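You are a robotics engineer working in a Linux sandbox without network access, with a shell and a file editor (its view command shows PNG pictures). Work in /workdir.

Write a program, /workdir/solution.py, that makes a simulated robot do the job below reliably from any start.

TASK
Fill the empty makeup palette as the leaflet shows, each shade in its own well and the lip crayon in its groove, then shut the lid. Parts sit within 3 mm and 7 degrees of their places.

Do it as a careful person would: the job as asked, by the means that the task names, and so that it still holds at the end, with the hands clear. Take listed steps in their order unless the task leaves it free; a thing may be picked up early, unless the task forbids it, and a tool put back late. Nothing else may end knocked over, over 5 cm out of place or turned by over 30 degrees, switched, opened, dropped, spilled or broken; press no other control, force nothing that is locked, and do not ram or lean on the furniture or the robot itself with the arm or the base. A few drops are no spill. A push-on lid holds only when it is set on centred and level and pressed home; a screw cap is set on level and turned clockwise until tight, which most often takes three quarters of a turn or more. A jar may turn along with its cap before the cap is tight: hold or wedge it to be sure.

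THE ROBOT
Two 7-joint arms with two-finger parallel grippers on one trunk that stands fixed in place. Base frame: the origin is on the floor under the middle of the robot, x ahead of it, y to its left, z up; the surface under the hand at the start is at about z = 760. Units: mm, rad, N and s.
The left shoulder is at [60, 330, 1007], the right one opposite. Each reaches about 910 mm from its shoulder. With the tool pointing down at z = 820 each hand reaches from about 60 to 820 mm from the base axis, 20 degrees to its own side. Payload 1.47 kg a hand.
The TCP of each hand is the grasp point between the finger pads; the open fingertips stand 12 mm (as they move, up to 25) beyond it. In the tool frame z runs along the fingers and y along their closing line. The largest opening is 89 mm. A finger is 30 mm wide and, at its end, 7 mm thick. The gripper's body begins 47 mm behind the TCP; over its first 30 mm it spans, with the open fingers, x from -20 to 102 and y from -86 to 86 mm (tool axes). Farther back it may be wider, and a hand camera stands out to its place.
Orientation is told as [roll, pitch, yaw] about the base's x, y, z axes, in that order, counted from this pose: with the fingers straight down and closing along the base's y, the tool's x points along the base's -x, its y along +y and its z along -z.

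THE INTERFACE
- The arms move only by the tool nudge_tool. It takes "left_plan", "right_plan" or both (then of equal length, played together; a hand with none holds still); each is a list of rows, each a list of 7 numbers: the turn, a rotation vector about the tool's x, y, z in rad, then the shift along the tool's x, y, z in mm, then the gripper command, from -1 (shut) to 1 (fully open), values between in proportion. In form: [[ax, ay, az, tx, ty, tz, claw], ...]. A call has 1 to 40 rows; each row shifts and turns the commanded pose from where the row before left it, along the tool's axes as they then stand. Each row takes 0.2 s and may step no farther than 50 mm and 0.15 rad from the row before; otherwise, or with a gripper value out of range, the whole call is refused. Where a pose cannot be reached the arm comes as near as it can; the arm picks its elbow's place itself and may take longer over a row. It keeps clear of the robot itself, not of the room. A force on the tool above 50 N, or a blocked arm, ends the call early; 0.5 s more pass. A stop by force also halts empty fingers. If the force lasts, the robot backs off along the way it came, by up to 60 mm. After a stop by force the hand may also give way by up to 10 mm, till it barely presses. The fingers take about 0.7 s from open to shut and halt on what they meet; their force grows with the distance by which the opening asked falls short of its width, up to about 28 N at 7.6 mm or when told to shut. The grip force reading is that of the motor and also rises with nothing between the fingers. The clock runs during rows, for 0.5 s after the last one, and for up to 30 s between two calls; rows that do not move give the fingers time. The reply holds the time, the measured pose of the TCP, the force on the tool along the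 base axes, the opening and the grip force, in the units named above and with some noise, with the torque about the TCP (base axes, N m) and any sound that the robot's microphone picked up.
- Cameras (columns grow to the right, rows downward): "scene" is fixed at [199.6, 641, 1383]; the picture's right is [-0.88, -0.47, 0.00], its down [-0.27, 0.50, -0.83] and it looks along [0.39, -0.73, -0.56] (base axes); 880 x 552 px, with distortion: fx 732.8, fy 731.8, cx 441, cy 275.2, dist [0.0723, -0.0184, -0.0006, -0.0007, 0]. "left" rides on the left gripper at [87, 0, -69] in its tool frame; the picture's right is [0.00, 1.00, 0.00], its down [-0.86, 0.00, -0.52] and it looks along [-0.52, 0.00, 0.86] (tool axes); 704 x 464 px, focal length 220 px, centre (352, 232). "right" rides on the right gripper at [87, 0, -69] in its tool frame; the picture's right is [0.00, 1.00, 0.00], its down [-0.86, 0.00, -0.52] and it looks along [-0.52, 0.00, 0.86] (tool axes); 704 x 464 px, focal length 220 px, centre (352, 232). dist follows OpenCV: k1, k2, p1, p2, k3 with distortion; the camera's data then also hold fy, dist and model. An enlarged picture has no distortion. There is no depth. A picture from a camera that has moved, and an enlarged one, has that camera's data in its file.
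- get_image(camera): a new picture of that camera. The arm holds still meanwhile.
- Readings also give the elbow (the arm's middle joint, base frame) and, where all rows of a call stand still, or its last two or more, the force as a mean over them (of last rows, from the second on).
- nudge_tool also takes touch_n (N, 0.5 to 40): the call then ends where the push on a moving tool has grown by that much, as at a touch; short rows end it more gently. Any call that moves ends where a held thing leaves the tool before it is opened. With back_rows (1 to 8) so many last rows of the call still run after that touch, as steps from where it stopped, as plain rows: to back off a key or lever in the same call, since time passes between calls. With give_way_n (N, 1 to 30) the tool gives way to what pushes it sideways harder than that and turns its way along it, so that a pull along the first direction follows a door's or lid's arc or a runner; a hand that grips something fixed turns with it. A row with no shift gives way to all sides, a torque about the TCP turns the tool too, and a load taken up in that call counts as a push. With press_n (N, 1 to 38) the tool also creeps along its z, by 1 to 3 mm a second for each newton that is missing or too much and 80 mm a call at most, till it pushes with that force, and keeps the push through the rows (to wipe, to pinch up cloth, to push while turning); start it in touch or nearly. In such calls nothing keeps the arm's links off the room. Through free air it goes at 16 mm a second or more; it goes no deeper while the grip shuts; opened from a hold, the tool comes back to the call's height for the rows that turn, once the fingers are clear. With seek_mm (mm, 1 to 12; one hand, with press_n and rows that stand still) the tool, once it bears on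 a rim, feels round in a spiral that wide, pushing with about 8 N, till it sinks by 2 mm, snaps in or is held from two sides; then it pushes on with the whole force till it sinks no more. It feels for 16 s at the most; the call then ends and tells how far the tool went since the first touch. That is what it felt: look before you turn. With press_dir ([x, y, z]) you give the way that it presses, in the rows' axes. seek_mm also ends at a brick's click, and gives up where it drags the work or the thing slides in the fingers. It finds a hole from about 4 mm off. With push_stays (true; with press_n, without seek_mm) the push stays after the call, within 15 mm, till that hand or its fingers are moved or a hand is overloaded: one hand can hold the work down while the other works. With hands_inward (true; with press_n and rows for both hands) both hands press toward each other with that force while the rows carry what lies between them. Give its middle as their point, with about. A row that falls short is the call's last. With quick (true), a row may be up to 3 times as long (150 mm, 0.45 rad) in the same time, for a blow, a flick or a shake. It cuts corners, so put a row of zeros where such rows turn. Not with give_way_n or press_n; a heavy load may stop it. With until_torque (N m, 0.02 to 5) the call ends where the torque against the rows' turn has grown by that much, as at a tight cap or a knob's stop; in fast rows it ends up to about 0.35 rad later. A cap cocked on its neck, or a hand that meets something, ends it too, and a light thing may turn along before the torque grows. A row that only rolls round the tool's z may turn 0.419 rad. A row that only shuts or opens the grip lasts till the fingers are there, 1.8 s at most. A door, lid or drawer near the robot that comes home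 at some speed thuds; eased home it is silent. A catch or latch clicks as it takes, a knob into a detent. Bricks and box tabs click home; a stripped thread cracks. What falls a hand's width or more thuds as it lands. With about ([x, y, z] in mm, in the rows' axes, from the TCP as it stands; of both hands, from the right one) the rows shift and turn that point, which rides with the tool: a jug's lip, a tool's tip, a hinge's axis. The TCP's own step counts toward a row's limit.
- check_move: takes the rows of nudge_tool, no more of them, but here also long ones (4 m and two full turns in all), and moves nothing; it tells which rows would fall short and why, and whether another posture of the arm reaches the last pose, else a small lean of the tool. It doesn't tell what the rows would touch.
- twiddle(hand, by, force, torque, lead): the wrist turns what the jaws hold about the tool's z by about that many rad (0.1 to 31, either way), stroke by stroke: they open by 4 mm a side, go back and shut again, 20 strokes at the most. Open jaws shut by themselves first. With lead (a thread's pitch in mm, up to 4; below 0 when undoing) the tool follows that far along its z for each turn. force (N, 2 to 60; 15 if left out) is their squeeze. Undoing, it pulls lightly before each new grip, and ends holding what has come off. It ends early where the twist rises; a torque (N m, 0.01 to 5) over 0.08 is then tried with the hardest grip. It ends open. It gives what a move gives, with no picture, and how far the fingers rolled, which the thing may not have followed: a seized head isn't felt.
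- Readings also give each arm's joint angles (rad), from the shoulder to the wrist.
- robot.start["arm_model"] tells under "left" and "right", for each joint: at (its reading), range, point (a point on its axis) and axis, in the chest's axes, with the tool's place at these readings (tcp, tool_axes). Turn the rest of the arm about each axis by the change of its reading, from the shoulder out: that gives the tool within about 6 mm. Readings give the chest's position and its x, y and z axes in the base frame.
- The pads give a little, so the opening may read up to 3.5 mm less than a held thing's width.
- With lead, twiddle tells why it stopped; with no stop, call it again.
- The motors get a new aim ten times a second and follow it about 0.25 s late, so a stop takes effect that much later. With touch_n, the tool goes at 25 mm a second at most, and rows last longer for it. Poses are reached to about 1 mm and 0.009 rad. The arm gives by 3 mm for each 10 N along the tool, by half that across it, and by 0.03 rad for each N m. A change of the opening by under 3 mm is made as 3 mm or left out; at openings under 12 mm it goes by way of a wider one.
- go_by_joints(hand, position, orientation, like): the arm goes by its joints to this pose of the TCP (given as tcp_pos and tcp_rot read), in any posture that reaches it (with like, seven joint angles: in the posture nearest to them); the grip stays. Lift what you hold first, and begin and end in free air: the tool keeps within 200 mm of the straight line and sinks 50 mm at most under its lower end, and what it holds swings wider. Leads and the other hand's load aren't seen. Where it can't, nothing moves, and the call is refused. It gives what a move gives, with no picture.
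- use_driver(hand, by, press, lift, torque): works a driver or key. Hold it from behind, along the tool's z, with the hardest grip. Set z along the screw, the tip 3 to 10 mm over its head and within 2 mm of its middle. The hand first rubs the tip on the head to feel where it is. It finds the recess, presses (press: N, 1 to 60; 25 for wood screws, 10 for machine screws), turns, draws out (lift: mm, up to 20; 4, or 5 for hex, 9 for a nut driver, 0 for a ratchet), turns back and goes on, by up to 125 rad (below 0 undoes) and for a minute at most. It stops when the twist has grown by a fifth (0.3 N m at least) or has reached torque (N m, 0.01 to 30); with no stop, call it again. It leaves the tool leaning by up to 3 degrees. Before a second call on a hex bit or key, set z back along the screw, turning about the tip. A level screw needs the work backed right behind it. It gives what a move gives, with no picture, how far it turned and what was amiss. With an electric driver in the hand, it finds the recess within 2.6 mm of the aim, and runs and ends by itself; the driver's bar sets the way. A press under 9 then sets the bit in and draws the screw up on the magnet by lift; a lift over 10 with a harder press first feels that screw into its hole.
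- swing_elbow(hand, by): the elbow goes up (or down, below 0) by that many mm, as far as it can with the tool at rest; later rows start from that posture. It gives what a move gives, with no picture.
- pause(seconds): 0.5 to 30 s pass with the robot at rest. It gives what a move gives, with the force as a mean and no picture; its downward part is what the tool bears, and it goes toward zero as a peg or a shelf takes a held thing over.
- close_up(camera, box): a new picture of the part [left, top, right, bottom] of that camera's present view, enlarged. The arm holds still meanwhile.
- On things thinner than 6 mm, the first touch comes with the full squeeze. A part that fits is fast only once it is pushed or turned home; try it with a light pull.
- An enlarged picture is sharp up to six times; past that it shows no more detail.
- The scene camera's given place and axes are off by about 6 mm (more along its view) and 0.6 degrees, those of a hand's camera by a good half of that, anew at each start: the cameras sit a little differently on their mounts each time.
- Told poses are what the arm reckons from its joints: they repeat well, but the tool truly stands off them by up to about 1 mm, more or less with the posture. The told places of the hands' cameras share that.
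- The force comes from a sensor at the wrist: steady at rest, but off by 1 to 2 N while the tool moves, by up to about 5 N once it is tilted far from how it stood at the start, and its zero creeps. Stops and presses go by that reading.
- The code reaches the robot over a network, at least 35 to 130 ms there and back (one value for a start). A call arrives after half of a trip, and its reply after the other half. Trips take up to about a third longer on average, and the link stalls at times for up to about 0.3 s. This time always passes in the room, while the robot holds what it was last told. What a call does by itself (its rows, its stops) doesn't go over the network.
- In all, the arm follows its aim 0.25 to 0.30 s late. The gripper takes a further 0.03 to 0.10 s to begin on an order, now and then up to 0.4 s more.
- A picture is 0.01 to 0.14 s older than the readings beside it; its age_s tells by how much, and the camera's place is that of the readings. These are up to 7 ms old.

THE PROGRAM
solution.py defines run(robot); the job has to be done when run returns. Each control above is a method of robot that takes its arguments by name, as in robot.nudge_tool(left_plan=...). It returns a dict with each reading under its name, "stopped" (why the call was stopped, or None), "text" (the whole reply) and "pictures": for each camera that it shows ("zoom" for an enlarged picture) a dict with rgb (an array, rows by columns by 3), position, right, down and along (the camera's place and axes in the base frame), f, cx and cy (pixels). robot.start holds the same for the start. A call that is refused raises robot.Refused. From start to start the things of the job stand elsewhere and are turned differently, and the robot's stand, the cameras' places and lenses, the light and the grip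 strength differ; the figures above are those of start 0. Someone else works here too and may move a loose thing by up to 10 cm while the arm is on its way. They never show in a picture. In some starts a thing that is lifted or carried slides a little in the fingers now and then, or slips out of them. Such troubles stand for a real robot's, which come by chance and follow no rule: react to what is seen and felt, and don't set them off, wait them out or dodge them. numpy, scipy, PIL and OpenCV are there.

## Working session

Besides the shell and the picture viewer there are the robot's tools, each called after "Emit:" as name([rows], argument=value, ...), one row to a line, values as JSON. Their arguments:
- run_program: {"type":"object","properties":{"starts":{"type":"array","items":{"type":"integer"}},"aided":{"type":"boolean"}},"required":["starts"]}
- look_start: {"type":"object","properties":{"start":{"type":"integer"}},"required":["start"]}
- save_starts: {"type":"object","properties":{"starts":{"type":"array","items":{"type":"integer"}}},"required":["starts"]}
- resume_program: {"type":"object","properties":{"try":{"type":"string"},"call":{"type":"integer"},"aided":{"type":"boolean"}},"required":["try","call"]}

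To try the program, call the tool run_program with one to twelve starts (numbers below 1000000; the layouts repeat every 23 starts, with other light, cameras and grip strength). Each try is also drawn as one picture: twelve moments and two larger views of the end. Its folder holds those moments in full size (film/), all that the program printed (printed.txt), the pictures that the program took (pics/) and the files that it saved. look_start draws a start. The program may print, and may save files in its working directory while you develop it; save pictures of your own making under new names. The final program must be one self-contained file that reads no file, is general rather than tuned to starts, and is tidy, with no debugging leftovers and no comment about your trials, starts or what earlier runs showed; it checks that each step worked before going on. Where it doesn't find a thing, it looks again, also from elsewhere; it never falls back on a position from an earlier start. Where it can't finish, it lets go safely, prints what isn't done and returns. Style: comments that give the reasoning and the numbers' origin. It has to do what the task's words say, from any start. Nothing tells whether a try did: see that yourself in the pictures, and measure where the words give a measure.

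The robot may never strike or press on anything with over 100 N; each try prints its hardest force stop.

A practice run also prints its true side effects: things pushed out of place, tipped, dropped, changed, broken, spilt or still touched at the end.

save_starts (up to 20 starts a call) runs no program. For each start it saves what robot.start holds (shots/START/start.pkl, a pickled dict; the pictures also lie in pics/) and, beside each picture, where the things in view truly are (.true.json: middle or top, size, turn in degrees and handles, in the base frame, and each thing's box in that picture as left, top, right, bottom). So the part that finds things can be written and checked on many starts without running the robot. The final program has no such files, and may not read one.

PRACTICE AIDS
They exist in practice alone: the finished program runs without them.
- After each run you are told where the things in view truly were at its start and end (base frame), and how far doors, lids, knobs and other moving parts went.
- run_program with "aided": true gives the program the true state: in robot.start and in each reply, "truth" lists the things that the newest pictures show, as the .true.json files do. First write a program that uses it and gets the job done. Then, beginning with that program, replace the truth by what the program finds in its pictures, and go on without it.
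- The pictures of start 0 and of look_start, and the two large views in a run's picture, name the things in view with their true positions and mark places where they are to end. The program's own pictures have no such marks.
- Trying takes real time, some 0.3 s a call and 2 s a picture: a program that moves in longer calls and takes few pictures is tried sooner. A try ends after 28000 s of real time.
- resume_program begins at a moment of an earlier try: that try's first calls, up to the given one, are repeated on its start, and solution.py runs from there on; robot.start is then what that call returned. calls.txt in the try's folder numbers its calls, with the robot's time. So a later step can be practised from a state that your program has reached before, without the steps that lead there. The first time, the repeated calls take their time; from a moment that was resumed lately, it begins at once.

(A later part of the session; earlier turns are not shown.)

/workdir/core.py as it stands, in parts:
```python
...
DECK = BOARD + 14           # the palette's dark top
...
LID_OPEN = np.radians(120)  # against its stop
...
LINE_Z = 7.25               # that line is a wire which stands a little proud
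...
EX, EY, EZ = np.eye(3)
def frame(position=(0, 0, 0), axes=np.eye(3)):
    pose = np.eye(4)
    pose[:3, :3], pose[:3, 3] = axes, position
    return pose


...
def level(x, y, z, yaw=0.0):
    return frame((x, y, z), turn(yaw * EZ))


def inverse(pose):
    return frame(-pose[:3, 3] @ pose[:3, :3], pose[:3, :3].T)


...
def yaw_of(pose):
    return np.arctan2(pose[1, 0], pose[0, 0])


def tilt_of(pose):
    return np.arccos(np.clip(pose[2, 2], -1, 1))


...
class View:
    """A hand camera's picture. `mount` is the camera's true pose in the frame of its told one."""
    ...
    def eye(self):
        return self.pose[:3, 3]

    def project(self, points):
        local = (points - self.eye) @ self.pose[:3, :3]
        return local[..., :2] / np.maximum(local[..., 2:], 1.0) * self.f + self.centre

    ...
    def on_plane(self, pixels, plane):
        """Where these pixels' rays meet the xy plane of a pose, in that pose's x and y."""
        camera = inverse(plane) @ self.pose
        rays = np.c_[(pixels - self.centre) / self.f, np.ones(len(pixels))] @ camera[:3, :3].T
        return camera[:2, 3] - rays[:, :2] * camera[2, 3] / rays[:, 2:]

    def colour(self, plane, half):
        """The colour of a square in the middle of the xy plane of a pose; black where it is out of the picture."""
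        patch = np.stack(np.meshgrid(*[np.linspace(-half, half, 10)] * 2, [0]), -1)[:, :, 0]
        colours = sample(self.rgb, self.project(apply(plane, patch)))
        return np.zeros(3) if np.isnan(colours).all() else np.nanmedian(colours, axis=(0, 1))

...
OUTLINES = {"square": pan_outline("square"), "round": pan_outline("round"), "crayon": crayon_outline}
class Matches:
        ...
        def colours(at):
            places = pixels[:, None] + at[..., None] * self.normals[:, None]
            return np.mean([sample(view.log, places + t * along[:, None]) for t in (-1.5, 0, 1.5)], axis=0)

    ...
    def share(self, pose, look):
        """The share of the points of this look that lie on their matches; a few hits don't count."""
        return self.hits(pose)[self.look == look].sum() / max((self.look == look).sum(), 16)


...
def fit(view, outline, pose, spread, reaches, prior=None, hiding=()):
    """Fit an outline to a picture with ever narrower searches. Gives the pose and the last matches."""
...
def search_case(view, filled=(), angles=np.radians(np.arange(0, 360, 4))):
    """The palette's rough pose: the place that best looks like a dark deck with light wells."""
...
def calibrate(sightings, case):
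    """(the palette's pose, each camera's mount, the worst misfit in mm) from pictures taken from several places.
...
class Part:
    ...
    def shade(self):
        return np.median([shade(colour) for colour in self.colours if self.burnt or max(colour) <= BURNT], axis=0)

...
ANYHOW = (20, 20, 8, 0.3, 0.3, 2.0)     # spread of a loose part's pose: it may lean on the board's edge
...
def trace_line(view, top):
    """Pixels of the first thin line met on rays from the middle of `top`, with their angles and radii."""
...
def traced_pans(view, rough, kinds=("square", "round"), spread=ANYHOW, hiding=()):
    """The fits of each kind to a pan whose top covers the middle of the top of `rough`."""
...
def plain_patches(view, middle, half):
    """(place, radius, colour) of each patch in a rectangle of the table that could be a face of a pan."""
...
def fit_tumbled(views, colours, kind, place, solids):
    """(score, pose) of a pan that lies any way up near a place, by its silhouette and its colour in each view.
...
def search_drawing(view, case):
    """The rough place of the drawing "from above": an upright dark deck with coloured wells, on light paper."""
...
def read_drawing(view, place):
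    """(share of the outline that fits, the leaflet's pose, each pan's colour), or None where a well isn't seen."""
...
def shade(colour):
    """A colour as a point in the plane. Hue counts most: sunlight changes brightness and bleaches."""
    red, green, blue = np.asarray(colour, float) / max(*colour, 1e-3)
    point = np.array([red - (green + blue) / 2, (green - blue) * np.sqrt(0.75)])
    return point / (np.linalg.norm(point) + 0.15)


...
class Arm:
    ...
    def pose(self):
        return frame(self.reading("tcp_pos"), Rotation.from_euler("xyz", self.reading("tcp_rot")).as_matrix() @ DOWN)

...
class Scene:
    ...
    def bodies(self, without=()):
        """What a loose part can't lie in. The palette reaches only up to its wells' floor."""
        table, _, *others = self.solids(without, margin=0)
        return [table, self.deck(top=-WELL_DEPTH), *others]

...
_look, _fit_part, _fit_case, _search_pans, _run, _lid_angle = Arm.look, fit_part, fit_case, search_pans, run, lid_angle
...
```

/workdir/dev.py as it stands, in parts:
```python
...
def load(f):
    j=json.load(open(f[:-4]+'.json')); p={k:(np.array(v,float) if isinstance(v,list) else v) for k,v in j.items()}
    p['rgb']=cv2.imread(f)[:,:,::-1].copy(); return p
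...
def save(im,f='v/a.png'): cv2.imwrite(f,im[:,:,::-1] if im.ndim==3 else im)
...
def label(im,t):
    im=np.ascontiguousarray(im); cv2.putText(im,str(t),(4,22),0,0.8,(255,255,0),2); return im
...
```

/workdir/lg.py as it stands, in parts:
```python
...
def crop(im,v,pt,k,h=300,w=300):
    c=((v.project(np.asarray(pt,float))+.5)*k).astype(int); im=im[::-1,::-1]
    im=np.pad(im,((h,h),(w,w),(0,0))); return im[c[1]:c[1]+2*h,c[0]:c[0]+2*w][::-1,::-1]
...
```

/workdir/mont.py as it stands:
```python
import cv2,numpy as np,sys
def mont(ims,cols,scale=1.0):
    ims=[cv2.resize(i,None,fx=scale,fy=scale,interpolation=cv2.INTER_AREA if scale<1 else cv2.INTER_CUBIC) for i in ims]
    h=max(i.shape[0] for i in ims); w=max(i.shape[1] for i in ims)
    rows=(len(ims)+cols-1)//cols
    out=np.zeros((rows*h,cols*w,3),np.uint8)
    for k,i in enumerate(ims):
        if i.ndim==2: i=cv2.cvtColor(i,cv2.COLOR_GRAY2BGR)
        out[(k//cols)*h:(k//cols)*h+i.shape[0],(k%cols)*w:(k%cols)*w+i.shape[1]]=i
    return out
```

```bash
cd /workdir; cat dev.py | head -40; cat > t_205.py <<'E'
from lg import *
import core
core.say=lambda *a: print(*a)
D='runs/062_start205/pics/'
def V(n,m=np.eye(4)): return View(load(D+f'{n}_zoom.png'),m)
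case=level(587,30,DECK,0)
sight={'left':[], 'right':[]}
for hand,ns in (('left',('004','006','009')),('right',('015','017','020'))):
    for n in ns:
        v=V(n); rough=search_case(v,(),yaw_of(case)+np.radians((-3,0,3))); pose=core._fit_case(v,rough,(),(20,20,10,.03,.03,.1))
        sight[hand].append((v.told,inverse(v.pose)@pose))
case,mounts,worst=calibrate(sight,case); print(case[:3,3],worst)
pickle.dump((case,mounts),open('c205.pkl','wb'))
a,b=V('023',mounts['right']),V('024',mounts['right'])
q,leaf,cols=read_drawing(b,search_drawing(a,case)); shades=[shade(c) for c in cols]; print(q,np.array(shades))
xs,ys=(-168,-56,56),(-252,-84,84,252)
mids=[case[:2,3]+(x,y) for i,y in enumerate(ys) for x in xs[::(-1)**i]]
ns=['028','031','033','036','038','040','048','050','052','055','058','061']
for n,m in zip(ns,mids):
    v=V(n,mounts['right' if m[1]<0 else 'left'])
    P=plain_patches(v,m,(66,95))
    print(n,m,[(p[0][:2].round().tolist(),round(float(p[1]),1)) for p in P])
    for p in core._search_pans(v,P): print('    ',p.kind,p.pose[:3,3],round(p.quality,2),p.colours[0],p.shade,p.burnt)
E
python3 t_205.py
```

```text
import json,glob,cv2,numpy as np
from mont import mont
def load(f):
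    j=json.load(open(f[:-4]+'.json')); p={k:(np.array(v,float) if isinstance(v,list) else v) for k,v in j.items()}
    p['rgb']=cv2.imread(f)[:,:,::-1].copy(); return p
def proj(p,X):
    d=np.asarray(X,float)-p['position']
    z=d@p['along']; return np.stack([p['cx']+p['f']*(d@p['right'])/z,p['cy']+p['f']*(d@p['down'])/z],-1)
def ortho(p,x0,x1,y0,y1,z,res):
    xs=np.arange(x1,x0,-res); ys=np.arange(y1,y0,-res)
    X=np.stack([*np.meshgrid(xs,ys,indexing='ij'),np.full((len(xs),len(ys)),z)],-1)
    uv=(proj(p,X)-0.5).astype(np.float32)
    return cv2.remap(p['rgb'],uv[...,0],uv[...,1],cv2.INTER_LINEAR)
def save(im,f='v/a.png'): cv2.imwrite(f,im[:,:,::-1] if im.ndim==3 else im)
import pickle
def data(s):
    return pickle.load(open(sorted(glob.glob(f'runs/*_start{s}/data.pkl'))[-1],'rb'))
def label(im,t):
    im=np.ascontiguousarray(im); cv2.putText(im,str(t),(4,22),0,0.8,(255,255,0),2); return im
def overlay(view,matches,pose,k=2):
    im=cv2.resize(view.rgb.astype(np.uint8),None,fx=k,fy=k,interpolation=cv2.INTER_CUBIC)
    from core import apply
    p=view.project(apply(pose,matches.points))
    for a,b,f in zip(p,matches.pixels,matches.found):
        if not np.isfinite(a).all() or abs(a).max()>5000: continue
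        cv2.circle(im,tuple(np.round((a+.5)*k-.5).astype(int).tolist()),1,(0,255,0) if f else (255,0,255),-1)
        if f: cv2.circle(im,tuple(np.round((b+.5)*k-.5).astype(int).tolist()),1,(255,255,0),-1)
    return im[::-1,::-1].copy()
[587.05  29.43 780.  ] 1.4189934636177668
1.0 [[ 0.34  0.35]
 [ 0.57  0.51]
 [ 0.63  0.27]
 [ 0.78  0.03]
 [ 0.09 -0.67]
 [-0.53 -0.51]
 [-0.74  0.03]
 [-0.04  0.7 ]
 [ 0.65 -0.15]
 [ 0.71  0.31]]
028 [ 419.05 -222.57] [([428.0, -225.0], 12.6), ([427.0, -210.0], 12.0), ([460.0, -209.0], 11.3), ([382.0, -141.0], 9.5), ([353.0, -312.0], 9.0), ([353.0, -296.0], 9.0), ([353.0, -288.0], 9.0), ([353.0, -280.0], 9.0), ([353.0, -272.0], 9.0), ([402.0, -183.0], 9.0), ([402.0, -165.0], 9.0), ([402.0, -156.0], 9.0), ([403.0, -199.0], 9.0), ([402.0, -210.0], 9.0), ([402.0, -174.0], 8.7), ([402.0, -132.0], 8.5), ([402.0, -219.0], 8.4), ([381.0, -315.0], 8.3), ([373.0, -316.0], 8.0), ([381.0, -210.0], 8.0), ([381.0, -280.0], 8.0), ([382.0, -261.0], 7.0), ([383.0, -178.0], 6.5), ([457.0, -231.0], 6.5), ([465.0, -231.0], 6.5), ([383.0, -236.0], 6.0), ([370.0, -298.0], 5.0), ([370.0, -236.0], 5.0), ([369.0, -245.0], 4.5), ([369.0, -192.0], 4.5), ([369.0, -184.0], 4.5), ([369.0, -172.0], 4.5)]
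     square [ 459.18 -208.57  772.58] 3.0 [196.29 167.74 140.69] [0.54 0.3 ] False
031 [ 531.05 -222.57] [([583.0, -173.0], 13.5), ([482.0, -229.0], 9.0), ([466.0, -215.0], 4.3)]
     round [ 582.98 -172.5   772.69] 2.98 [186.43  91.76  44.69] [0.77 0.27] False
033 [ 643.05 -222.57] [([588.0, -208.0], 12.8), ([583.0, -224.0], 12.6), ([618.0, -231.0], 11.0), ([676.0, -246.0], 10.2), ([591.0, -174.0], 5.8), ([601.0, -188.0], 4.6), ([629.0, -248.0], 4.4)]
     square [ 617.82 -230.64  770.61] 2.9 [81.65 47.93 35.97] [0.75 0.19] False
     square [ 675.81 -244.79  770.58] 2.93 [55.57 87.15 41.03] [-0.16  0.74] False
036 [643.05 -54.57] [([623.0, -56.0], 12.8), ([601.0, -36.0], 12.4), ([624.0, -12.0], 11.5), ([624.0, 34.0], 11.5), ([600.0, -75.0], 11.0), ([640.0, -34.0], 9.8), ([641.0, -76.0], 9.1), ([583.0, -58.0], 9.0), ([600.0, 14.0], 8.8), ([582.0, -15.0], 8.0), ([582.0, -7.0], 8.0), ([582.0, 27.0], 8.0), ([582.0, 36.0], 8.0), ([601.0, 30.0], 8.0), ([601.0, -15.0], 8.0), ([600.0, -2.0], 7.5), ([643.0, 13.0], 7.4), ([675.0, -65.0], 7.0), ([675.0, -51.0], 7.0), ([675.0, 5.0], 7.0), ([675.0, -74.0], 6.8), ([644.0, -13.0], 6.5), ([644.0, -5.0], 6.5), ([644.0, 26.0], 6.5), ([644.0, 34.0], 6.5), ([674.0, 17.0], 6.5), ([674.0, 25.0], 6.5), ([674.0, 33.0], 6.5), ([691.0, -80.0], 5.2), ([691.0, -70.0], 5.1), ([691.0, -61.0], 5.0), ([621.0, 12.0], 4.5), ([629.0, 13.0], 4.5), ([680.0, -27.0], 4.5), ([579.0, 13.0], 4.2)]
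038 [531.05 -54.57] [([542.0, -15.0], 17.9), ([543.0, -68.0], 17.8), ([542.0, -60.0], 17.5), ([576.0, -57.0], 12.4), ([483.0, 30.0], 11.5), ([577.0, -12.0], 11.4), ([577.0, 31.0], 11.1), ([557.0, 14.0], 7.0), ([554.0, 24.0], 6.5), ([517.0, 19.0], 6.0), ([529.0, 12.0], 4.5), ([529.0, 24.0], 4.5), ([529.0, 32.0], 4.5), ([568.0, 13.0], 4.5), ([576.0, 13.0], 4.5), ([584.0, 13.0], 4.5)]
     square [483.79  29.83 772.09] 3.0 [123.08  67.84 124.92] [ 0.36 -0.66] False
040 [419.05 -54.57] [([485.0, 31.0], 13.0), ([401.0, -108.0], 12.3), ([386.0, -108.0], 11.1), ([382.0, -92.0], 10.5), ([403.0, -92.0], 10.0), ([403.0, -84.0], 10.0), ([403.0, -71.0], 10.0), ([403.0, -59.0], 10.0), ([403.0, -51.0], 10.0), ([403.0, -43.0], 10.0), ([424.0, -19.0], 9.5), ([402.0, -9.0], 9.2), ([383.0, -122.0], 9.0), ([402.0, -24.0], 9.0), ([402.0, -1.0], 9.0), ([402.0, 19.0], 9.0), ([402.0, 27.0], 9.0), ([402.0, 35.0], 9.0), ([383.0, -59.0], 8.5), ([383.0, 31.0], 8.4), ([380.0, -10.0], 8.1), ([380.0, 9.0], 8.0), ([380.0, 17.0], 8.0), ([381.0, -42.0], 6.5), ([367.0, 38.0], 5.8), ([367.0, -139.0], 5.5), ([367.0, -131.0], 5.5), ([367.0, -123.0], 5.5), ([367.0, -65.0], 5.5), ([367.0, -57.0], 5.5), ([367.0, -49.0], 5.5), ([367.0, -41.0], 5.5), ([366.0, -108.0], 5.0), ([365.0, -3.0], 4.9), ([354.0, -146.0], 4.5), ([354.0, -61.0], 4.5), ([354.0, -53.0], 4.5), ([354.0, -45.0], 4.5), ([354.0, -37.0], 4.5), ([354.0, -29.0], 4.5), ([354.0, -21.0], 4.5), ([355.0, -138.0], 4.5), ([366.0, -79.0], 4.5), ([366.0, 5.0], 4.5), ([365.0, 14.0], 4.4)]
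     square [484.24  29.95 772.  ] 2.88 [129.55  70.75 133.04] [ 0.34 -0.67] False
048 [419.05 113.43] [([441.0, 151.0], 11.8), ([485.0, 29.0], 11.8), ([382.0, 186.0], 10.3), ([382.0, 72.0], 9.5), ([382.0, 151.0], 9.0), ([383.0, 164.0], 9.0), ([383.0, 206.0], 9.0), ([402.0, 184.0], 9.0), ([402.0, 193.0], 9.0), ([402.0, 165.0], 8.6), ([402.0, 203.0], 8.6), ([380.0, 46.0], 8.5), ([402.0, 64.0], 8.5), ([402.0, 72.0], 8.5), ([402.0, 80.0], 8.5), ([402.0, 88.0], 8.5), ([402.0, 96.0], 8.5), ([402.0, 104.0], 8.5), ([402.0, 148.0], 8.5), ([402.0, 156.0], 8.5), ([402.0, 112.0], 8.5), ([402.0, 120.0], 8.5), ([402.0, 130.0], 8.5), ([402.0, 138.0], 8.5), ([402.0, 35.0], 8.3), ([402.0, 46.0], 8.1), ([383.0, 110.0], 8.0), ([384.0, 118.0], 8.0), ([384.0, 98.0], 8.0), ([402.0, 54.0], 8.0), ([367.0, 132.0], 6.2), ([368.0, 18.0], 5.5), ([368.0, 96.0], 5.5), ([366.0, 159.0], 5.0), ([366.0, 71.0], 4.3)]
050 [531.05 113.43] [([543.0, 122.0], 18.5), ([484.0, 27.0], 12.8), ([577.0, 33.0], 11.0), ([577.0, 73.0], 11.0), ([577.0, 114.0], 11.0), ([586.0, 200.0], 10.9), ([556.0, 52.0], 7.5), ([555.0, 96.0], 7.0), ([555.0, 76.0], 6.7), ([554.0, 27.0], 6.0), ([554.0, 35.0], 6.0), ([530.0, 46.0], 5.5), ([530.0, 54.0], 5.5), ([530.0, 82.0], 5.5), ([530.0, 90.0], 5.5), ([565.0, 139.0], 5.5), ([587.0, 139.0], 5.5), ([574.0, 139.0], 5.1), ([571.0, 55.0], 5.0), ([579.0, 55.0], 5.0), ([529.0, 19.0], 4.5), ([569.0, 97.0], 4.5), ([577.0, 97.0], 4.5)]
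     square [484.01  29.02 772.56] 2.95 [115.19  64.87 120.11] [ 0.32 -0.67] False
     square [585.71 200.31 771.41] 2.93 [30.03 75.36 69.73] [-0.79  0.09] False
052 [643.05 113.43] [([682.0, 125.0], 14.2), ([682.0, 109.0], 14.2), ([682.0, 117.0], 14.1), ([682.0, 79.0], 14.0), ([624.0, 32.0], 11.0), ([624.0, 77.0], 10.9), ([624.0, 115.0], 10.8), ([587.0, 200.0], 10.1), ([601.0, 51.0], 9.1), ([601.0, 135.0], 9.1), ([601.0, 36.0], 8.5), ([601.0, 115.0], 8.5), ([601.0, 123.0], 8.5), ([599.0, 96.0], 8.5), ([601.0, 73.0], 8.0), ([601.0, 81.0], 8.0), ([643.0, 97.0], 8.0), ([676.0, 52.0], 8.0), ([676.0, 60.0], 8.0), ([643.0, 136.0], 7.6), ([643.0, 53.0], 7.5), ([583.0, 27.0], 7.0), ([583.0, 35.0], 7.0), ([583.0, 69.0], 7.0), ([583.0, 77.0], 7.0), ([583.0, 110.0], 7.0), ([583.0, 118.0], 7.0), ([644.0, 106.0], 7.0), ([644.0, 114.0], 7.0), ([644.0, 23.0], 6.5), ([644.0, 31.0], 6.5), ([644.0, 39.0], 6.5), ([644.0, 65.0], 6.5), ([644.0, 73.0], 6.5), ([644.0, 81.0], 6.5), ([675.0, 18.0], 6.5), ([675.0, 26.0], 6.5), ([675.0, 34.0], 6.5), ([688.0, 189.0], 5.6), ([582.0, 139.0], 5.5), ([616.0, 139.0], 5.5), ([624.0, 139.0], 5.5), ([691.0, 41.0], 5.5), ([691.0, 49.0], 5.5), ([581.0, 54.0], 5.0), ([630.0, 97.0], 5.0), ([692.0, 18.0], 5.0), ([581.0, 96.0], 4.5), ([617.0, 54.0], 4.5), ([618.0, 96.0], 4.5), ([625.0, 54.0], 4.5), ([662.0, 57.0], 4.5), ([662.0, 65.0], 4.5), ([662.0, 73.0], 4.5)]
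055 [643.05 281.43] [([581.0, 307.0], 11.0), ([604.0, 306.0], 4.3)]
     square [581.32 305.62 770.98] 2.8 [105.19  67.34  18.99] [0.68 0.46] False
058 [531.05 281.43] [([486.0, 264.0], 18.6), ([497.0, 265.0], 17.7), ([491.0, 305.0], 12.5), ([494.0, 224.0], 11.2), ([586.0, 199.0], 10.7), ([582.0, 307.0], 10.1)]
     round [491.89 302.87 772.65] 3.0 [120.04  59.24  67.61] [ 0.75 -0.1 ] False
     square [493.28 224.06 771.5 ] 2.69 [ 76.11 104.27 173.41] [-0.56 -0.53] False
     square [586.42 199.15 771.42] 2.97 [40.76 97.71 88.8 ] [-0.78  0.11] False
     square [581.09 305.68 772.  ] 2.97 [118.43  76.47  22.93] [0.68 0.46] False
061 [419.05 281.43] [([404.0, 190.0], 10.0), ([404.0, 198.0], 10.0), ([404.0, 206.0], 10.0), ([404.0, 223.0], 10.0), ([404.0, 245.0], 10.0), ([404.0, 253.0], 10.0), ([404.0, 261.0], 10.0), ([404.0, 273.0], 9.7), ([383.0, 232.0], 9.5), ([384.0, 204.0], 8.9), ([354.0, 365.0], 8.8), ([384.0, 218.0], 8.5), ([370.0, 359.0], 5.5), ([380.0, 312.0], 5.5), ([381.0, 341.0], 5.3), ([370.0, 287.0], 5.2), ([381.0, 329.0], 5.2), ([382.0, 357.0], 4.5), ([383.0, 282.0], 4.3)]
```

```bash
cd /workdir; cat > t_205b.py <<'E'
from lg import *
import core
core.say=lambda *a: None
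D='runs/062_start205/pics/'
case,mounts=pickle.load(open('c205.pkl','rb'))
fs=sorted(glob.glob(D+'*_zoom.png'),key=lambda f:int(f.split('/')[-1].split('_')[0]))
truth=level(440,151,773,np.radians(7))
ims=[]
for f in fs:
    v=View(load(f),mounts['left'])
    p=v.project(truth[:3,3])
    if not (60<p[0]<644 and 60<p[1]<404) or v.f<600: continue
    top=truth@frame(LINE_Z*EZ)
    px,a,r=trace_line(v,top)
    pose,m=fit(v,OUTLINES['square'],truth,ANYHOW,(5,4,3,2,1.2,.8,.6))
    print(f.split('/')[-1],v.eye.round(),len(px),round(m.share(pose,THIN_LINE),2),round(m.share(pose,STEP),2),v.colour(top,9),[x and round(x.quality,2) for x in traced_pans(v,truth)])
    im=cv2.resize(v.rgb.astype(np.uint8),None,fx=2,fy=2,interpolation=cv2.INTER_CUBIC)[::-1,::-1]
    ims.append(label(crop(im,v,truth[:3,3],2,130,130),f.split('/')[-1][:-9]))
save(mont(ims[:30],6),'v/a.png')
E
python3 t_205b.py
```

```text
048_zoom.png [ 355.  114. 1031.] 57 0.53 0.74 [229.92  77.07  82.55] [np.float64(1.82)]
089_zoom.png [ 367.  213. 1030.] 57 0.84 0.69 [220.72  75.6   80.78] [np.float64(2.28)]
118_zoom.png [ 253.  237. 1030.] 72 1.0 0.98 [225.01  79.38  84.16] [np.float64(2.98)]
234_zoom.png [ 404.   73. 1031.] 58 0.86 0.66 [216.59  70.53  75.92] [np.float64(2.05)]
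505_zoom.png [ 354.  112. 1031.] 58 0.5 0.72 [224.59  74.5   80.26] [np.float64(2.03)]
527_zoom.png [ 284.  149. 1032.] 69 0.95 1.0 [190.69  60.61  64.63] [np.float64(2.94)]
529_zoom.png [ 417.  255. 1031.] 72 1.0 0.5 [219.6   73.28  77.59] [np.float64(2.57)]
531_zoom.png [ 415.   19. 1031.] 71 0.89 0.79 [209.14  68.28  72.43] [np.float64(2.57)]
632_zoom.png [ 383.  100. 1031.] 1 0.0 0.0 [179.44 161.42 139.32] []
634_zoom.png [ 334.  140. 1030.] 0 0.0 0.0 [196.08 176.32 150.77] []
636_zoom.png [ 433.   59. 1030.] 3 0.0 0.02 [163.28 146.17 124.71] []
650_zoom.png [ 383.   99. 1031.] 0 0.0 0.0 [176.68 158.75 135.8 ] []
652_zoom.png [ 334.  140. 1031.] 0 0.0 0.02 [181.18 162.81 138.98] []
654_zoom.png [ 433.   59. 1030.] 1 0.0 0.0 [170.48 153.12 130.67] []
656_zoom.png [ 356.  114. 1031.] 0 0.0 0.0 [187.98 169.3  144.77] []
717_zoom.png [ 369.  214. 1030.] 0 0.0 0.0 [196.56 177.45 152.12] []
721_zoom.png [ 255.  238. 1031.] 1 0.0 0.21 [172.69 155.09 132.13] []
830_zoom.png [ 406.   73. 1030.] 1 0.0 0.0 [177.53 160.34 137.33] []
1052_zoom.png [ 355.  113. 1029.] 2 0.0 0.0 [177.5  159.32 136.55] []
1148_zoom.png [ 296.   99. 1031.] 0 0.0 0.0 [171.53 154.14 131.62] []
1150_zoom.png [ 430.  204. 1030.] 8 0.0 0.0 [173.94 156.36 134.58] []
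1157_zoom.png [ 426.  -31. 1032.] 10 0.0 0.29 [185.9  163.17 139.82] []
```

View /workdir/v/a.png

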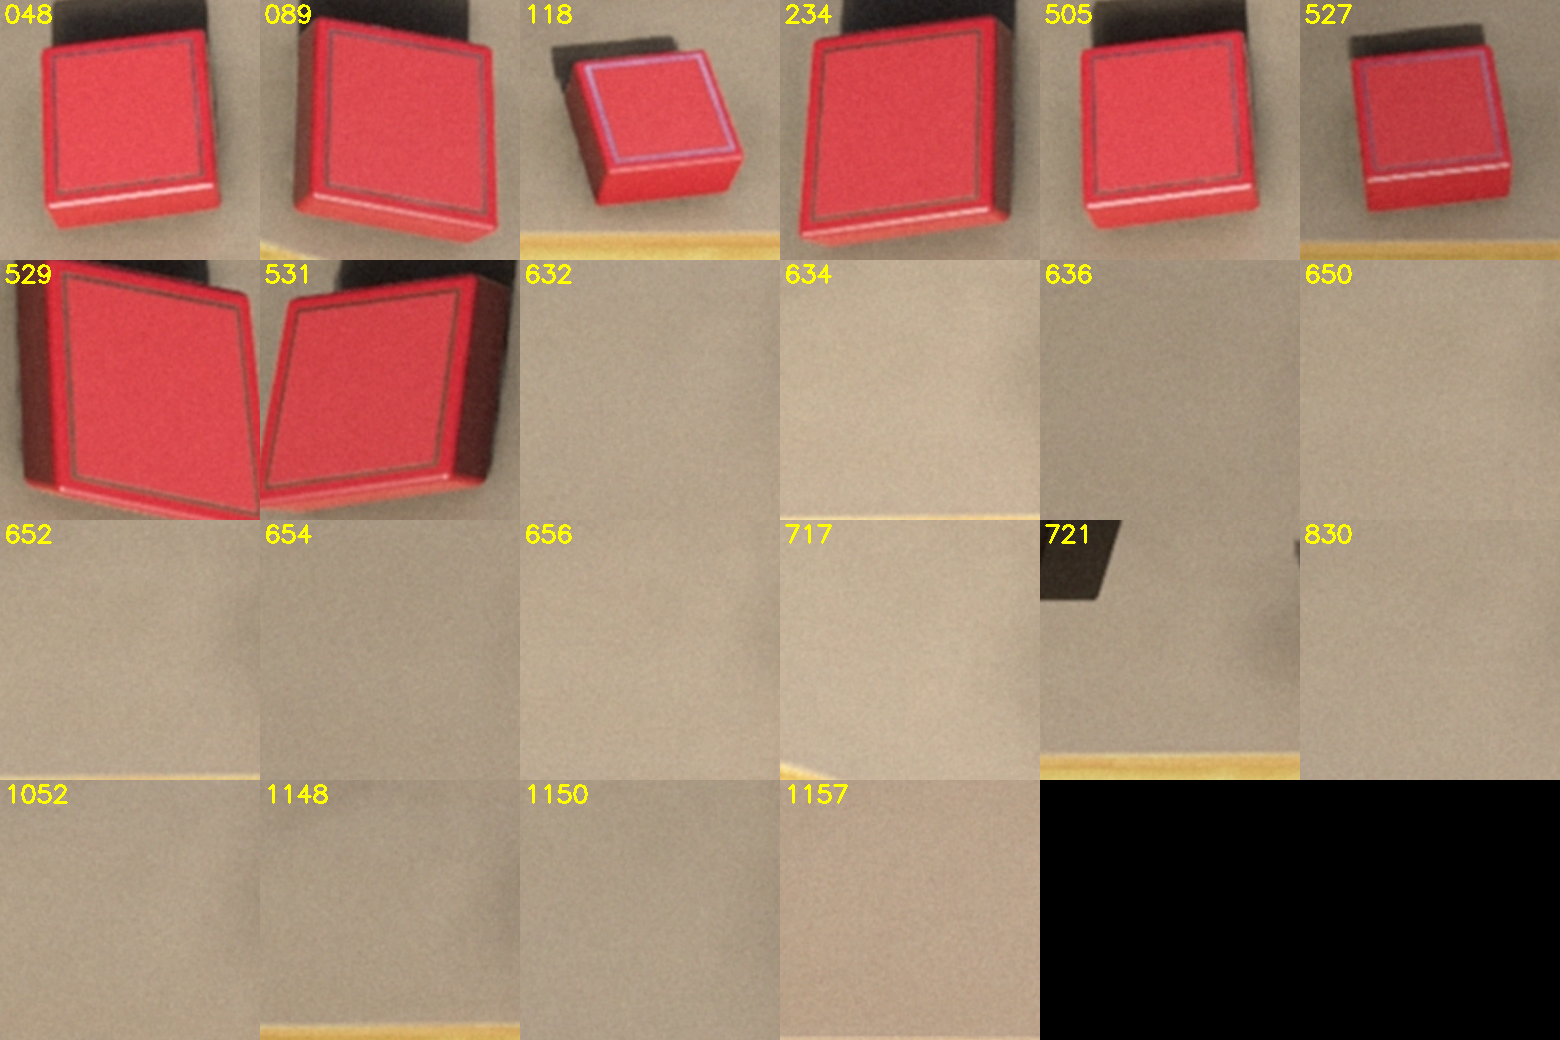

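```bash
cd /workdir; python3 - <<'E'
import json,glob,numpy as np,cv2
from mont import mont
from dev import label
fs=sorted(glob.glob('runs/062_start205/pics/*_zoom.png'),key=lambda f:int(f.split('/')[-1].split('_')[0]))
sel=[f for f in fs if 505<=int(f.split('/')[-1].split('_')[0])<=660]+[f for f in fs if 1140<=int(f.split('/')[-1].split('_')[0])<=1240]
ims=[label(cv2.resize(cv2.imread(f),(264,174),interpolation=cv2.INTER_AREA),f.split('/')[-1][:-9]) for f in sel]
cv2.imwrite('v/a.png',mont(ims,6))
print(len(ims))
E
```

```text
39
```

View /workdir/v/a.png

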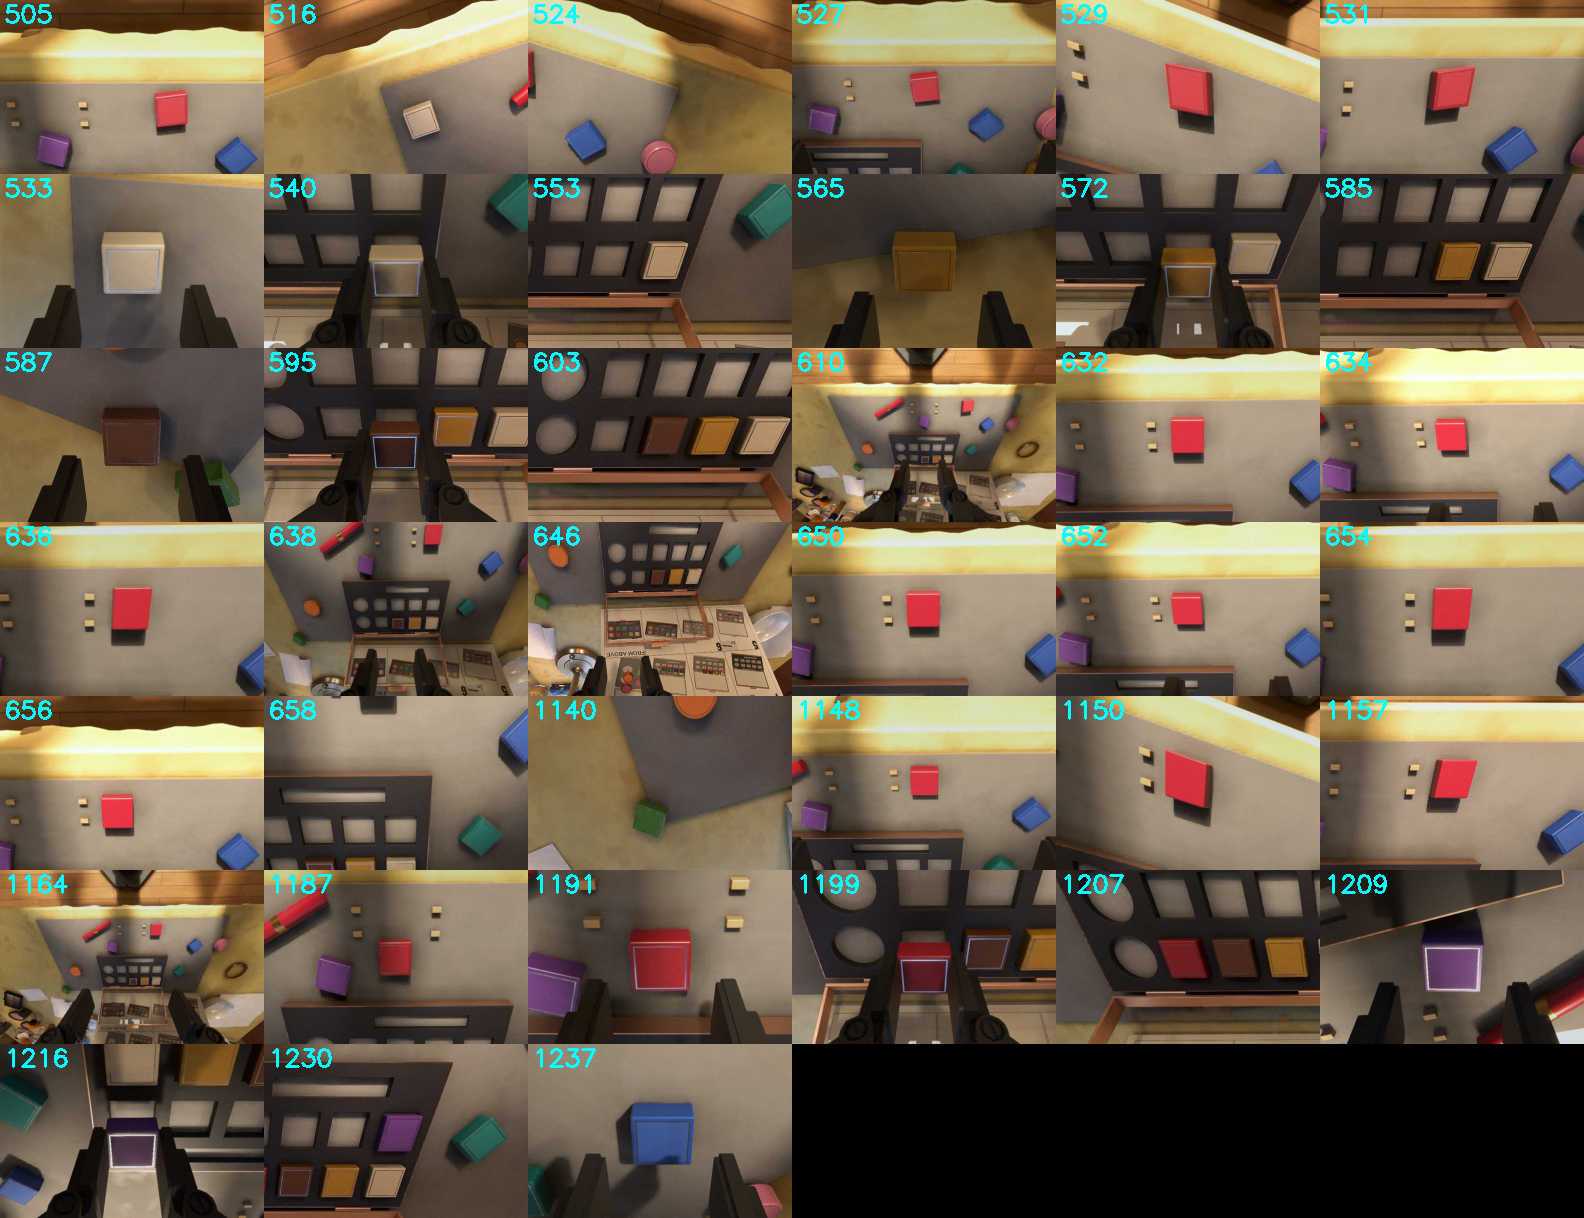

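```bash
cd /workdir; cat > t_205c.py <<'E'
from lg import *
import core
core.say=lambda *a: None
D='runs/062_start205/pics/'
case,mounts=pickle.load(open('c205.pkl','rb'))
sc=Scene.__new__(Scene); sc.loose=[]; sc.seated={}; sc.lid=LID_OPEN; sc.case=case; sc.leaflet=None
for n,m in (('048',(419,113)),('505',(419,113)),('656',(419,113)),('717',(367,198)),('721',(367,198)),('830',(419,113)),('1052',(419,113))):
    v=View(load(D+n+'_zoom.png'),mounts['left'])
    for place,r,c in plain_patches(v,np.array(m,float),(66,95)):
        if c[0]>2*c[1] and abs(place[0]-445)<25:
            q,pose=fit_tumbled([v],[c],'square',place,sc.bodies())
            print(n,place,r,c,shade(c),round(q,2),pose[:3,3],np.degrees(tilt_of(pose)))
E
python3 t_205c.py; cat src/d_leaflet.py; cat t_wb2.py
```

```text
048 [440.5 151.  779. ] 11.696899 [231.3   78.27  83.69] [ 0.81 -0.03] 0.88 [438.08 149.85 780.26] 162.79567809583978
505 [440. 151. 779.] 11.5 [226.41  76.25  82.02] [ 0.81 -0.03] 0.87 [439.05 150.49 775.89] 1.9241774635491111
656 [446.5  98.  779. ] 13.0 [238.58  55.98  69.42] [ 0.83 -0.05] 0.94 [447.89  98.6  776.42] 37.65828182894457
830 [446.5  97.5 779. ] 13.0 [226.46  49.98  62.78] [ 0.83 -0.05] 0.94 [447.93  98.95 771.79] 139.56884760925965
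1052 [447.   98.5 779. ] 13.0 [224.37  50.79  64.34] [ 0.83 -0.06] 0.92 [447.43  98.66 778.17] 140.90825739754675


# ---------------------------------------------------------------------------------------------
# Reading the leaflet
# ---------------------------------------------------------------------------------------------

LEANING = frame(axes=turn((LEAFLET_LEAN - np.pi / 2) * EY))     # the leaflet's frame in an upright one


def drawing_outline(_eye):
    """In the upright frame: a fit that keeps the leaflet's foot level tells its yaw far better than a free one."""
    edge, out = ring("square", np.multiply(CASE_HALF, DRAWING_SCALE), 72, 0.9)
    return [(apply(LEANING, edge), apply(LEANING, np.cross(EZ, out)), apply(LEANING, out), RISE)]


def search_drawing(view, case):
    """The rough place of the drawing "from above": an upright dark deck with coloured wells, on light paper."""
    step = 1.0

    def draw(angle):
        x, y = np.divide(turned_grid(56, step, angle), DRAWING_SCALE)
        wells = np.any([inside_well(well, x, y, -1) for well in range(len(WELLS))], axis=0)
        paper = (np.abs(x) > CASE_HALF[0]) | (np.abs(y) > CASE_HALF[1])
        mask = (np.abs(x) < CASE_HALF[0] + 22) & (np.abs(y) < CASE_HALF[1] + 6)
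        return (paper + 0.6 * wells).astype(np.float32), mask

    found = []
    for behind in range(100, 220, 20):
        plane = level(case[0, 3] + behind, case[1, 3], DRAWING_Z) @ LEANING
        flat, points = view.flattened(plane, (90, 260), step)
        bright = flat.max(-1)
        bright = np.where(np.isnan(bright), np.nanmedian(bright), bright)
        score, row, column, _ = best_match(bright, draw, np.radians((-4, 0, 4)))
        found.append((score, behind, points[row, column]))
    return max(found)[2]


def read_drawing(view, place):
    """(share of the outline that fits, the leaflet's pose, each pan's colour), or None where a well isn't seen."""
    upright, matches = fit(view, drawing_outline, frame(place), (30, 20, 20, 1e-3, 0.02, 0.1), (4, 3, 2, 1, 0.6))
    share, pose = matches.share(upright, RISE), upright @ LEANING
    patch = np.stack(np.meshgrid(*[np.linspace(-8, 8, 7)] * 2, [0]), -1)[:, :, 0]

    def seen(x, y):
        return sample(view.rgb, view.project(apply(pose, (patch + (x, y, 0)) * DRAWING_SCALE))).reshape(-1, 3)

    wells = np.array([seen(x, y) for _, x, y in WELLS[:10]])
    # A well is of one colour unless the lid's frame crosses it.
    if share < 0.7 or not np.log(wells + 25).std(1).max() < 0.1:
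        return None
    # The bare paper above and below the drawing tells the colour of the light.
    paper = np.nanmedian(np.vstack([seen(x, y) for x in (-95, 95) for y in (-80, -40, 40, 80)]), axis=0)
    return share, pose, np.median(wells, axis=1) / paper


def shade(colour):
    """A colour as a point in the plane. Hue counts most: sunlight changes brightness and bleaches."""
    red, green, blue = np.asarray(colour, float) / max(*colour, 1e-3)
    point = np.array([red - (green + blue) / 2, (green - blue) * np.sqrt(0.75)])
    return point / (np.linalg.norm(point) + 0.15)
from lg import *
D=pickle.load(open('wb.pkl','rb'))
def test(R,white):
    P=[]
    for p in R['parts']:
        raw=np.array([c for _,c in p['c']]); burnt=raw.max(1).min()>BURNT
        P.append((p['kind'],burnt,np.median([shade(c/white[h]) for h,c in p['c'] if burnt or max(c)<=BURNT],axis=0)))
    S=[shade(c) for c in R['cols']]
    C=np.array([[np.square(s-S[w]).sum()*(0.25 if b else 1)+100*(k!=WELLS[w][0]) for w in range(10)] for k,b,s in P])
    i,j=linear_sum_assignment(C); best=C[i,j].sum(); second=1e9
    for a,b in zip(i,j):
        C2=C.copy(); C2[a,b]=1e3; u,v=linear_sum_assignment(C2); second=min(second,C2[u,v].sum())
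    return tuple(j),second-best,max(np.linalg.norm(P[a][2]-S[b]) for a,b in zip(i,j) if not P[a][1]),sum(p[1] for p in P)
rows=[]
for R in D:
    if len(R['parts'])!=10: continue
    W={h:np.median([c/c.mean() for c in f],axis=0) for h,f in R['floors'].items()}
    a=test(R,{h:np.ones(3) for h in W}); b=test(R,W); c=test(R,{h:W[h]**0.6 for h in W})
    rows.append((a[1],b[1],c[1],a[2],b[2],c[2]))
    print(R['d'][9:],W['left'],W['right'],'burnt',a[3],'same' if a[0]==b[0] else 'DIFF',np.array(rows[-1]))
rows=np.array(rows); print('median',np.median(rows,0),'min',rows.min(0),'max',rows.max(0))
```

```bash
cd /workdir; python3 - <<'E'
import json,glob,numpy as np,cv2
from mont import mont
from dev import label
fs=sorted(glob.glob('runs/062_start205/pics/*_zoom.png'),key=lambda f:int(f.split('/')[-1].split('_')[0]))
sel=[f for f in fs if 656<=int(f.split('/')[-1].split('_')[0])<=1045]
ims=[label(cv2.resize(cv2.imread(f),(198,130),interpolation=cv2.INTER_AREA),f.split('/')[-1][:-9]) for f in sel]
cv2.imwrite('v/a.png',mont(ims,8))
print(len(ims))
E
```

```text
62
```

View /workdir/v/a.png

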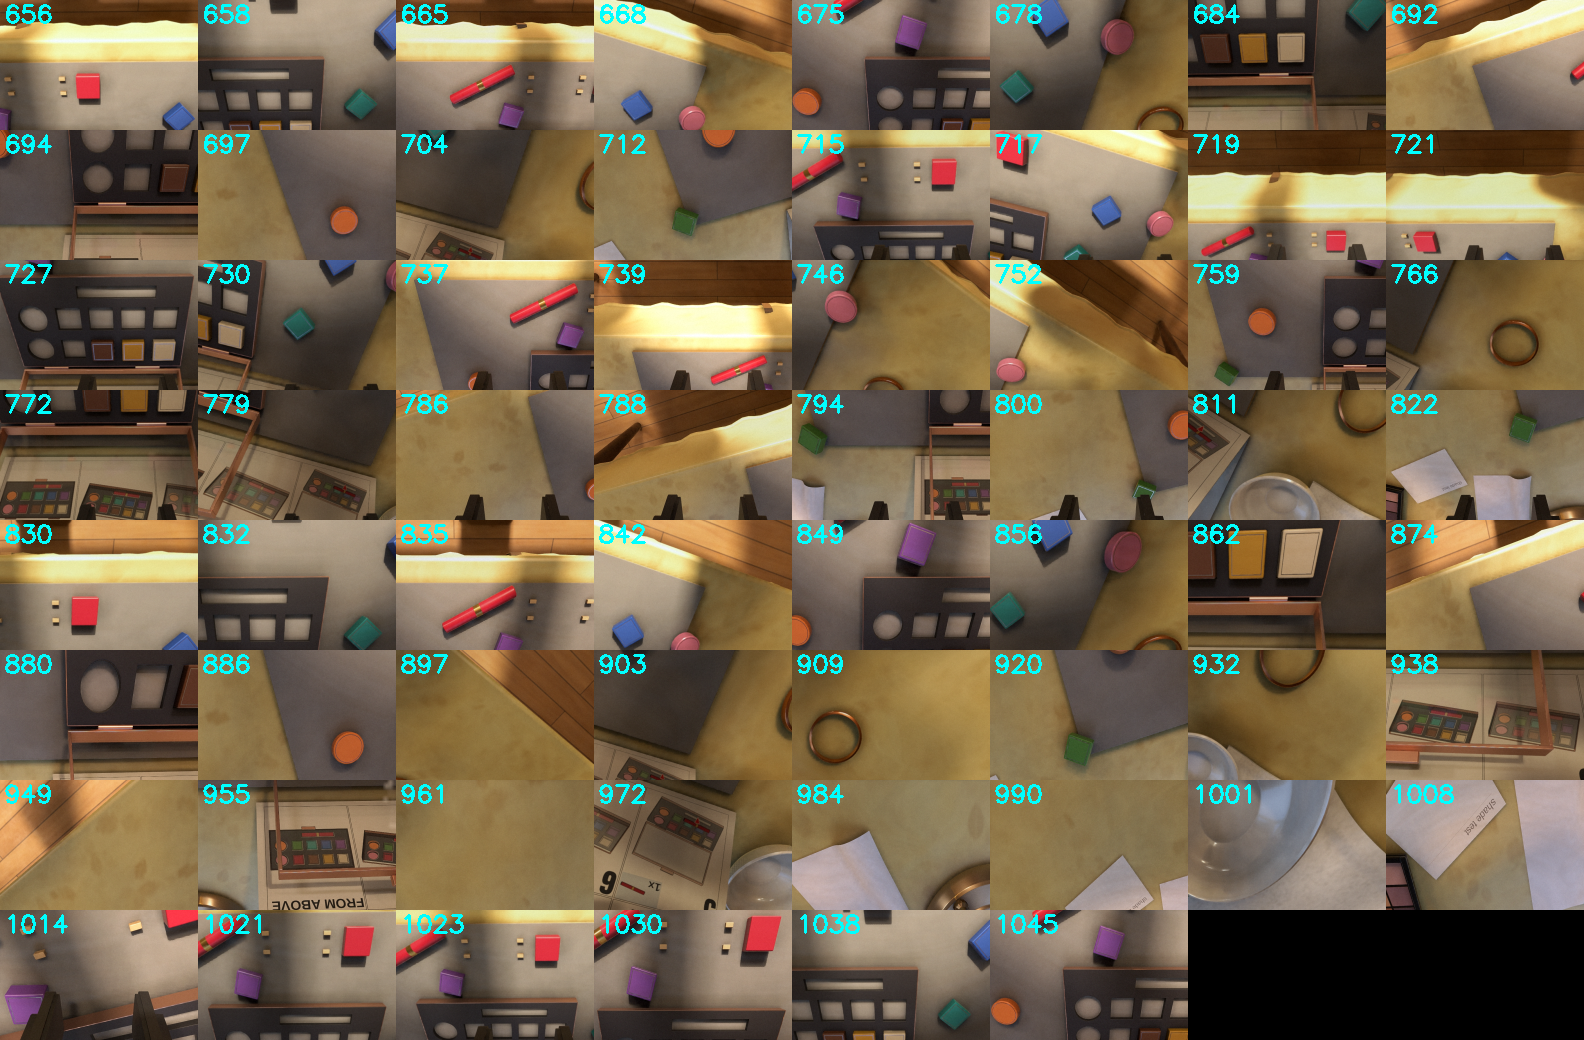

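```bash
cd /workdir; cat > t_205d.py <<'E'
from lg import *
import core
core.say=lambda *a: None
D='runs/062_start205/pics/'
case,mounts=pickle.load(open('c205.pkl','rb'))
fs=sorted(glob.glob(D+'*_zoom.png'),key=lambda f:int(f.split('/')[-1].split('_')[0]))
for f in fs:
    n=int(f.split('/')[-1].split('_')[0])
    if not 650<=n<=1030: continue
    p=load(f)
    if not 720<p['f']<730: continue
    for hand in ('left','right'):
        v=View(p,mounts[hand])
        m=v.on_plane(np.array([[352.,232]]),frame((0,0,776)))[0]
        if (hand=='left')!=(m[1]>=0): continue
        P=plain_patches(v,m,(66,95))
        for q in core._search_pans(v,P): print(n,m.round(),q.kind,q.pose[:3,3].round(),round(np.degrees(tilt_of(q.pose))),round(q.quality,2),q.colours[0].round(),q.shade)
E
python3 t_205d.py
```

```text
658 [531. 113.] square [586. 200. 772.] 1 2.77 [39. 93. 84.] [-0.77  0.13]
675 [531. -54.] square [493. -31. 771.] 2 2.98 [119.  66. 124.] [ 0.33 -0.67]
678 [531. 281.] round [492. 303. 772.] 20 3.0 [111.  54.  59.] [ 0.76 -0.07]
678 [531. 281.] square [493. 224. 771.] 1 2.69 [ 71.  98. 163.] [-0.56 -0.53]
678 [531. 281.] square [587. 199. 771.] 1 2.98 [37. 91. 81.] [-0.77  0.13]
684 [643. 113.] square [623.  32. 778.] 2 2.84 [67. 39. 26.] [0.75 0.24]
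684 [643. 113.] square [622.  75. 780.] 1 2.88 [136.  90.  30.] [0.68 0.46]
684 [643. 113.] square [622. 118. 782.] 1 3.0 [155. 128.  96.] [0.58 0.37]
694 [643. -55.] square [622.  35. 778.] 1 2.97 [67. 37. 24.] [0.76 0.22]
697 [ 531. -223.] round [ 583. -172.  773.] 0 3.0 [183.  90.  44.] [0.77 0.27]
712 [ 643. -222.] square [ 676. -245.  770.] 16 2.93 [56. 87. 42.] [-0.16  0.74]
715 [477.  29.] square [494. -31. 772.] 9 2.6 [110.  62. 116.] [ 0.32 -0.68]
727 [587.  30.] square [623. 118. 781.] 1 2.86 [154. 127.  96.] [0.58 0.37]
727 [587.  30.] square [622.  34. 781.] 1 2.86 [69. 40. 27.] [0.75 0.23]
727 [587.  30.] square [622.  76. 781.] 0 2.9 [138.  91.  31.] [0.68 0.46]
730 [586. 197.] square [623. 117. 780.] 1 2.74 [155. 127.  96.] [0.58 0.37]
730 [586. 197.] square [586. 199. 772.] 0 2.95 [35. 87. 77.] [-0.77  0.14]
746 [477. 365.] round [492. 303. 773.] 20 2.96 [158.  80.  88.] [ 0.76 -0.06]
759 [ 587. -138.] round [ 583. -173.  772.] 0 2.98 [179.  88.  43.] [0.77 0.26]
822 [ 697. -307.] square [ 676. -245.  770.] 16 2.91 [52. 81. 38.] [-0.16  0.74]
832 [531. 113.] square [586. 201. 771.] 1 2.87 [36. 84. 76.] [-0.77  0.13]
849 [530. -55.] square [493. -31. 772.] 1 3.0 [123.  68. 127.] [ 0.33 -0.67]
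856 [531. 281.] round [492. 303. 772.] 20 3.0 [104.  50.  53.] [ 0.77 -0.05]
856 [531. 281.] square [586. 199. 771.] 2 2.97 [36. 86. 77.] [-0.77  0.13]
862 [643. 113.] square [621.  75. 781.] 3 2.75 [158. 107.  36.] [0.67 0.47]
862 [643. 113.] square [622. 117. 781.] 1 2.98 [180. 149. 112.] [0.58 0.37]
886 [ 530. -222.] round [ 583. -172.  772.] 0 3.0 [186.  92.  44.] [0.77 0.27]
920 [ 643. -222.] square [ 676. -245.  770.] 17 2.95 [55. 87. 41.] [-0.17  0.74]
1021 [482.  30.] square [494. -31. 774.] 2 2.56 [106.  60. 115.] [ 0.27 -0.7 ]
1030 [488.  25.] square [498. -34. 763.] 3 2.95 [113.  62. 119.] [ 0.3  -0.69]
```

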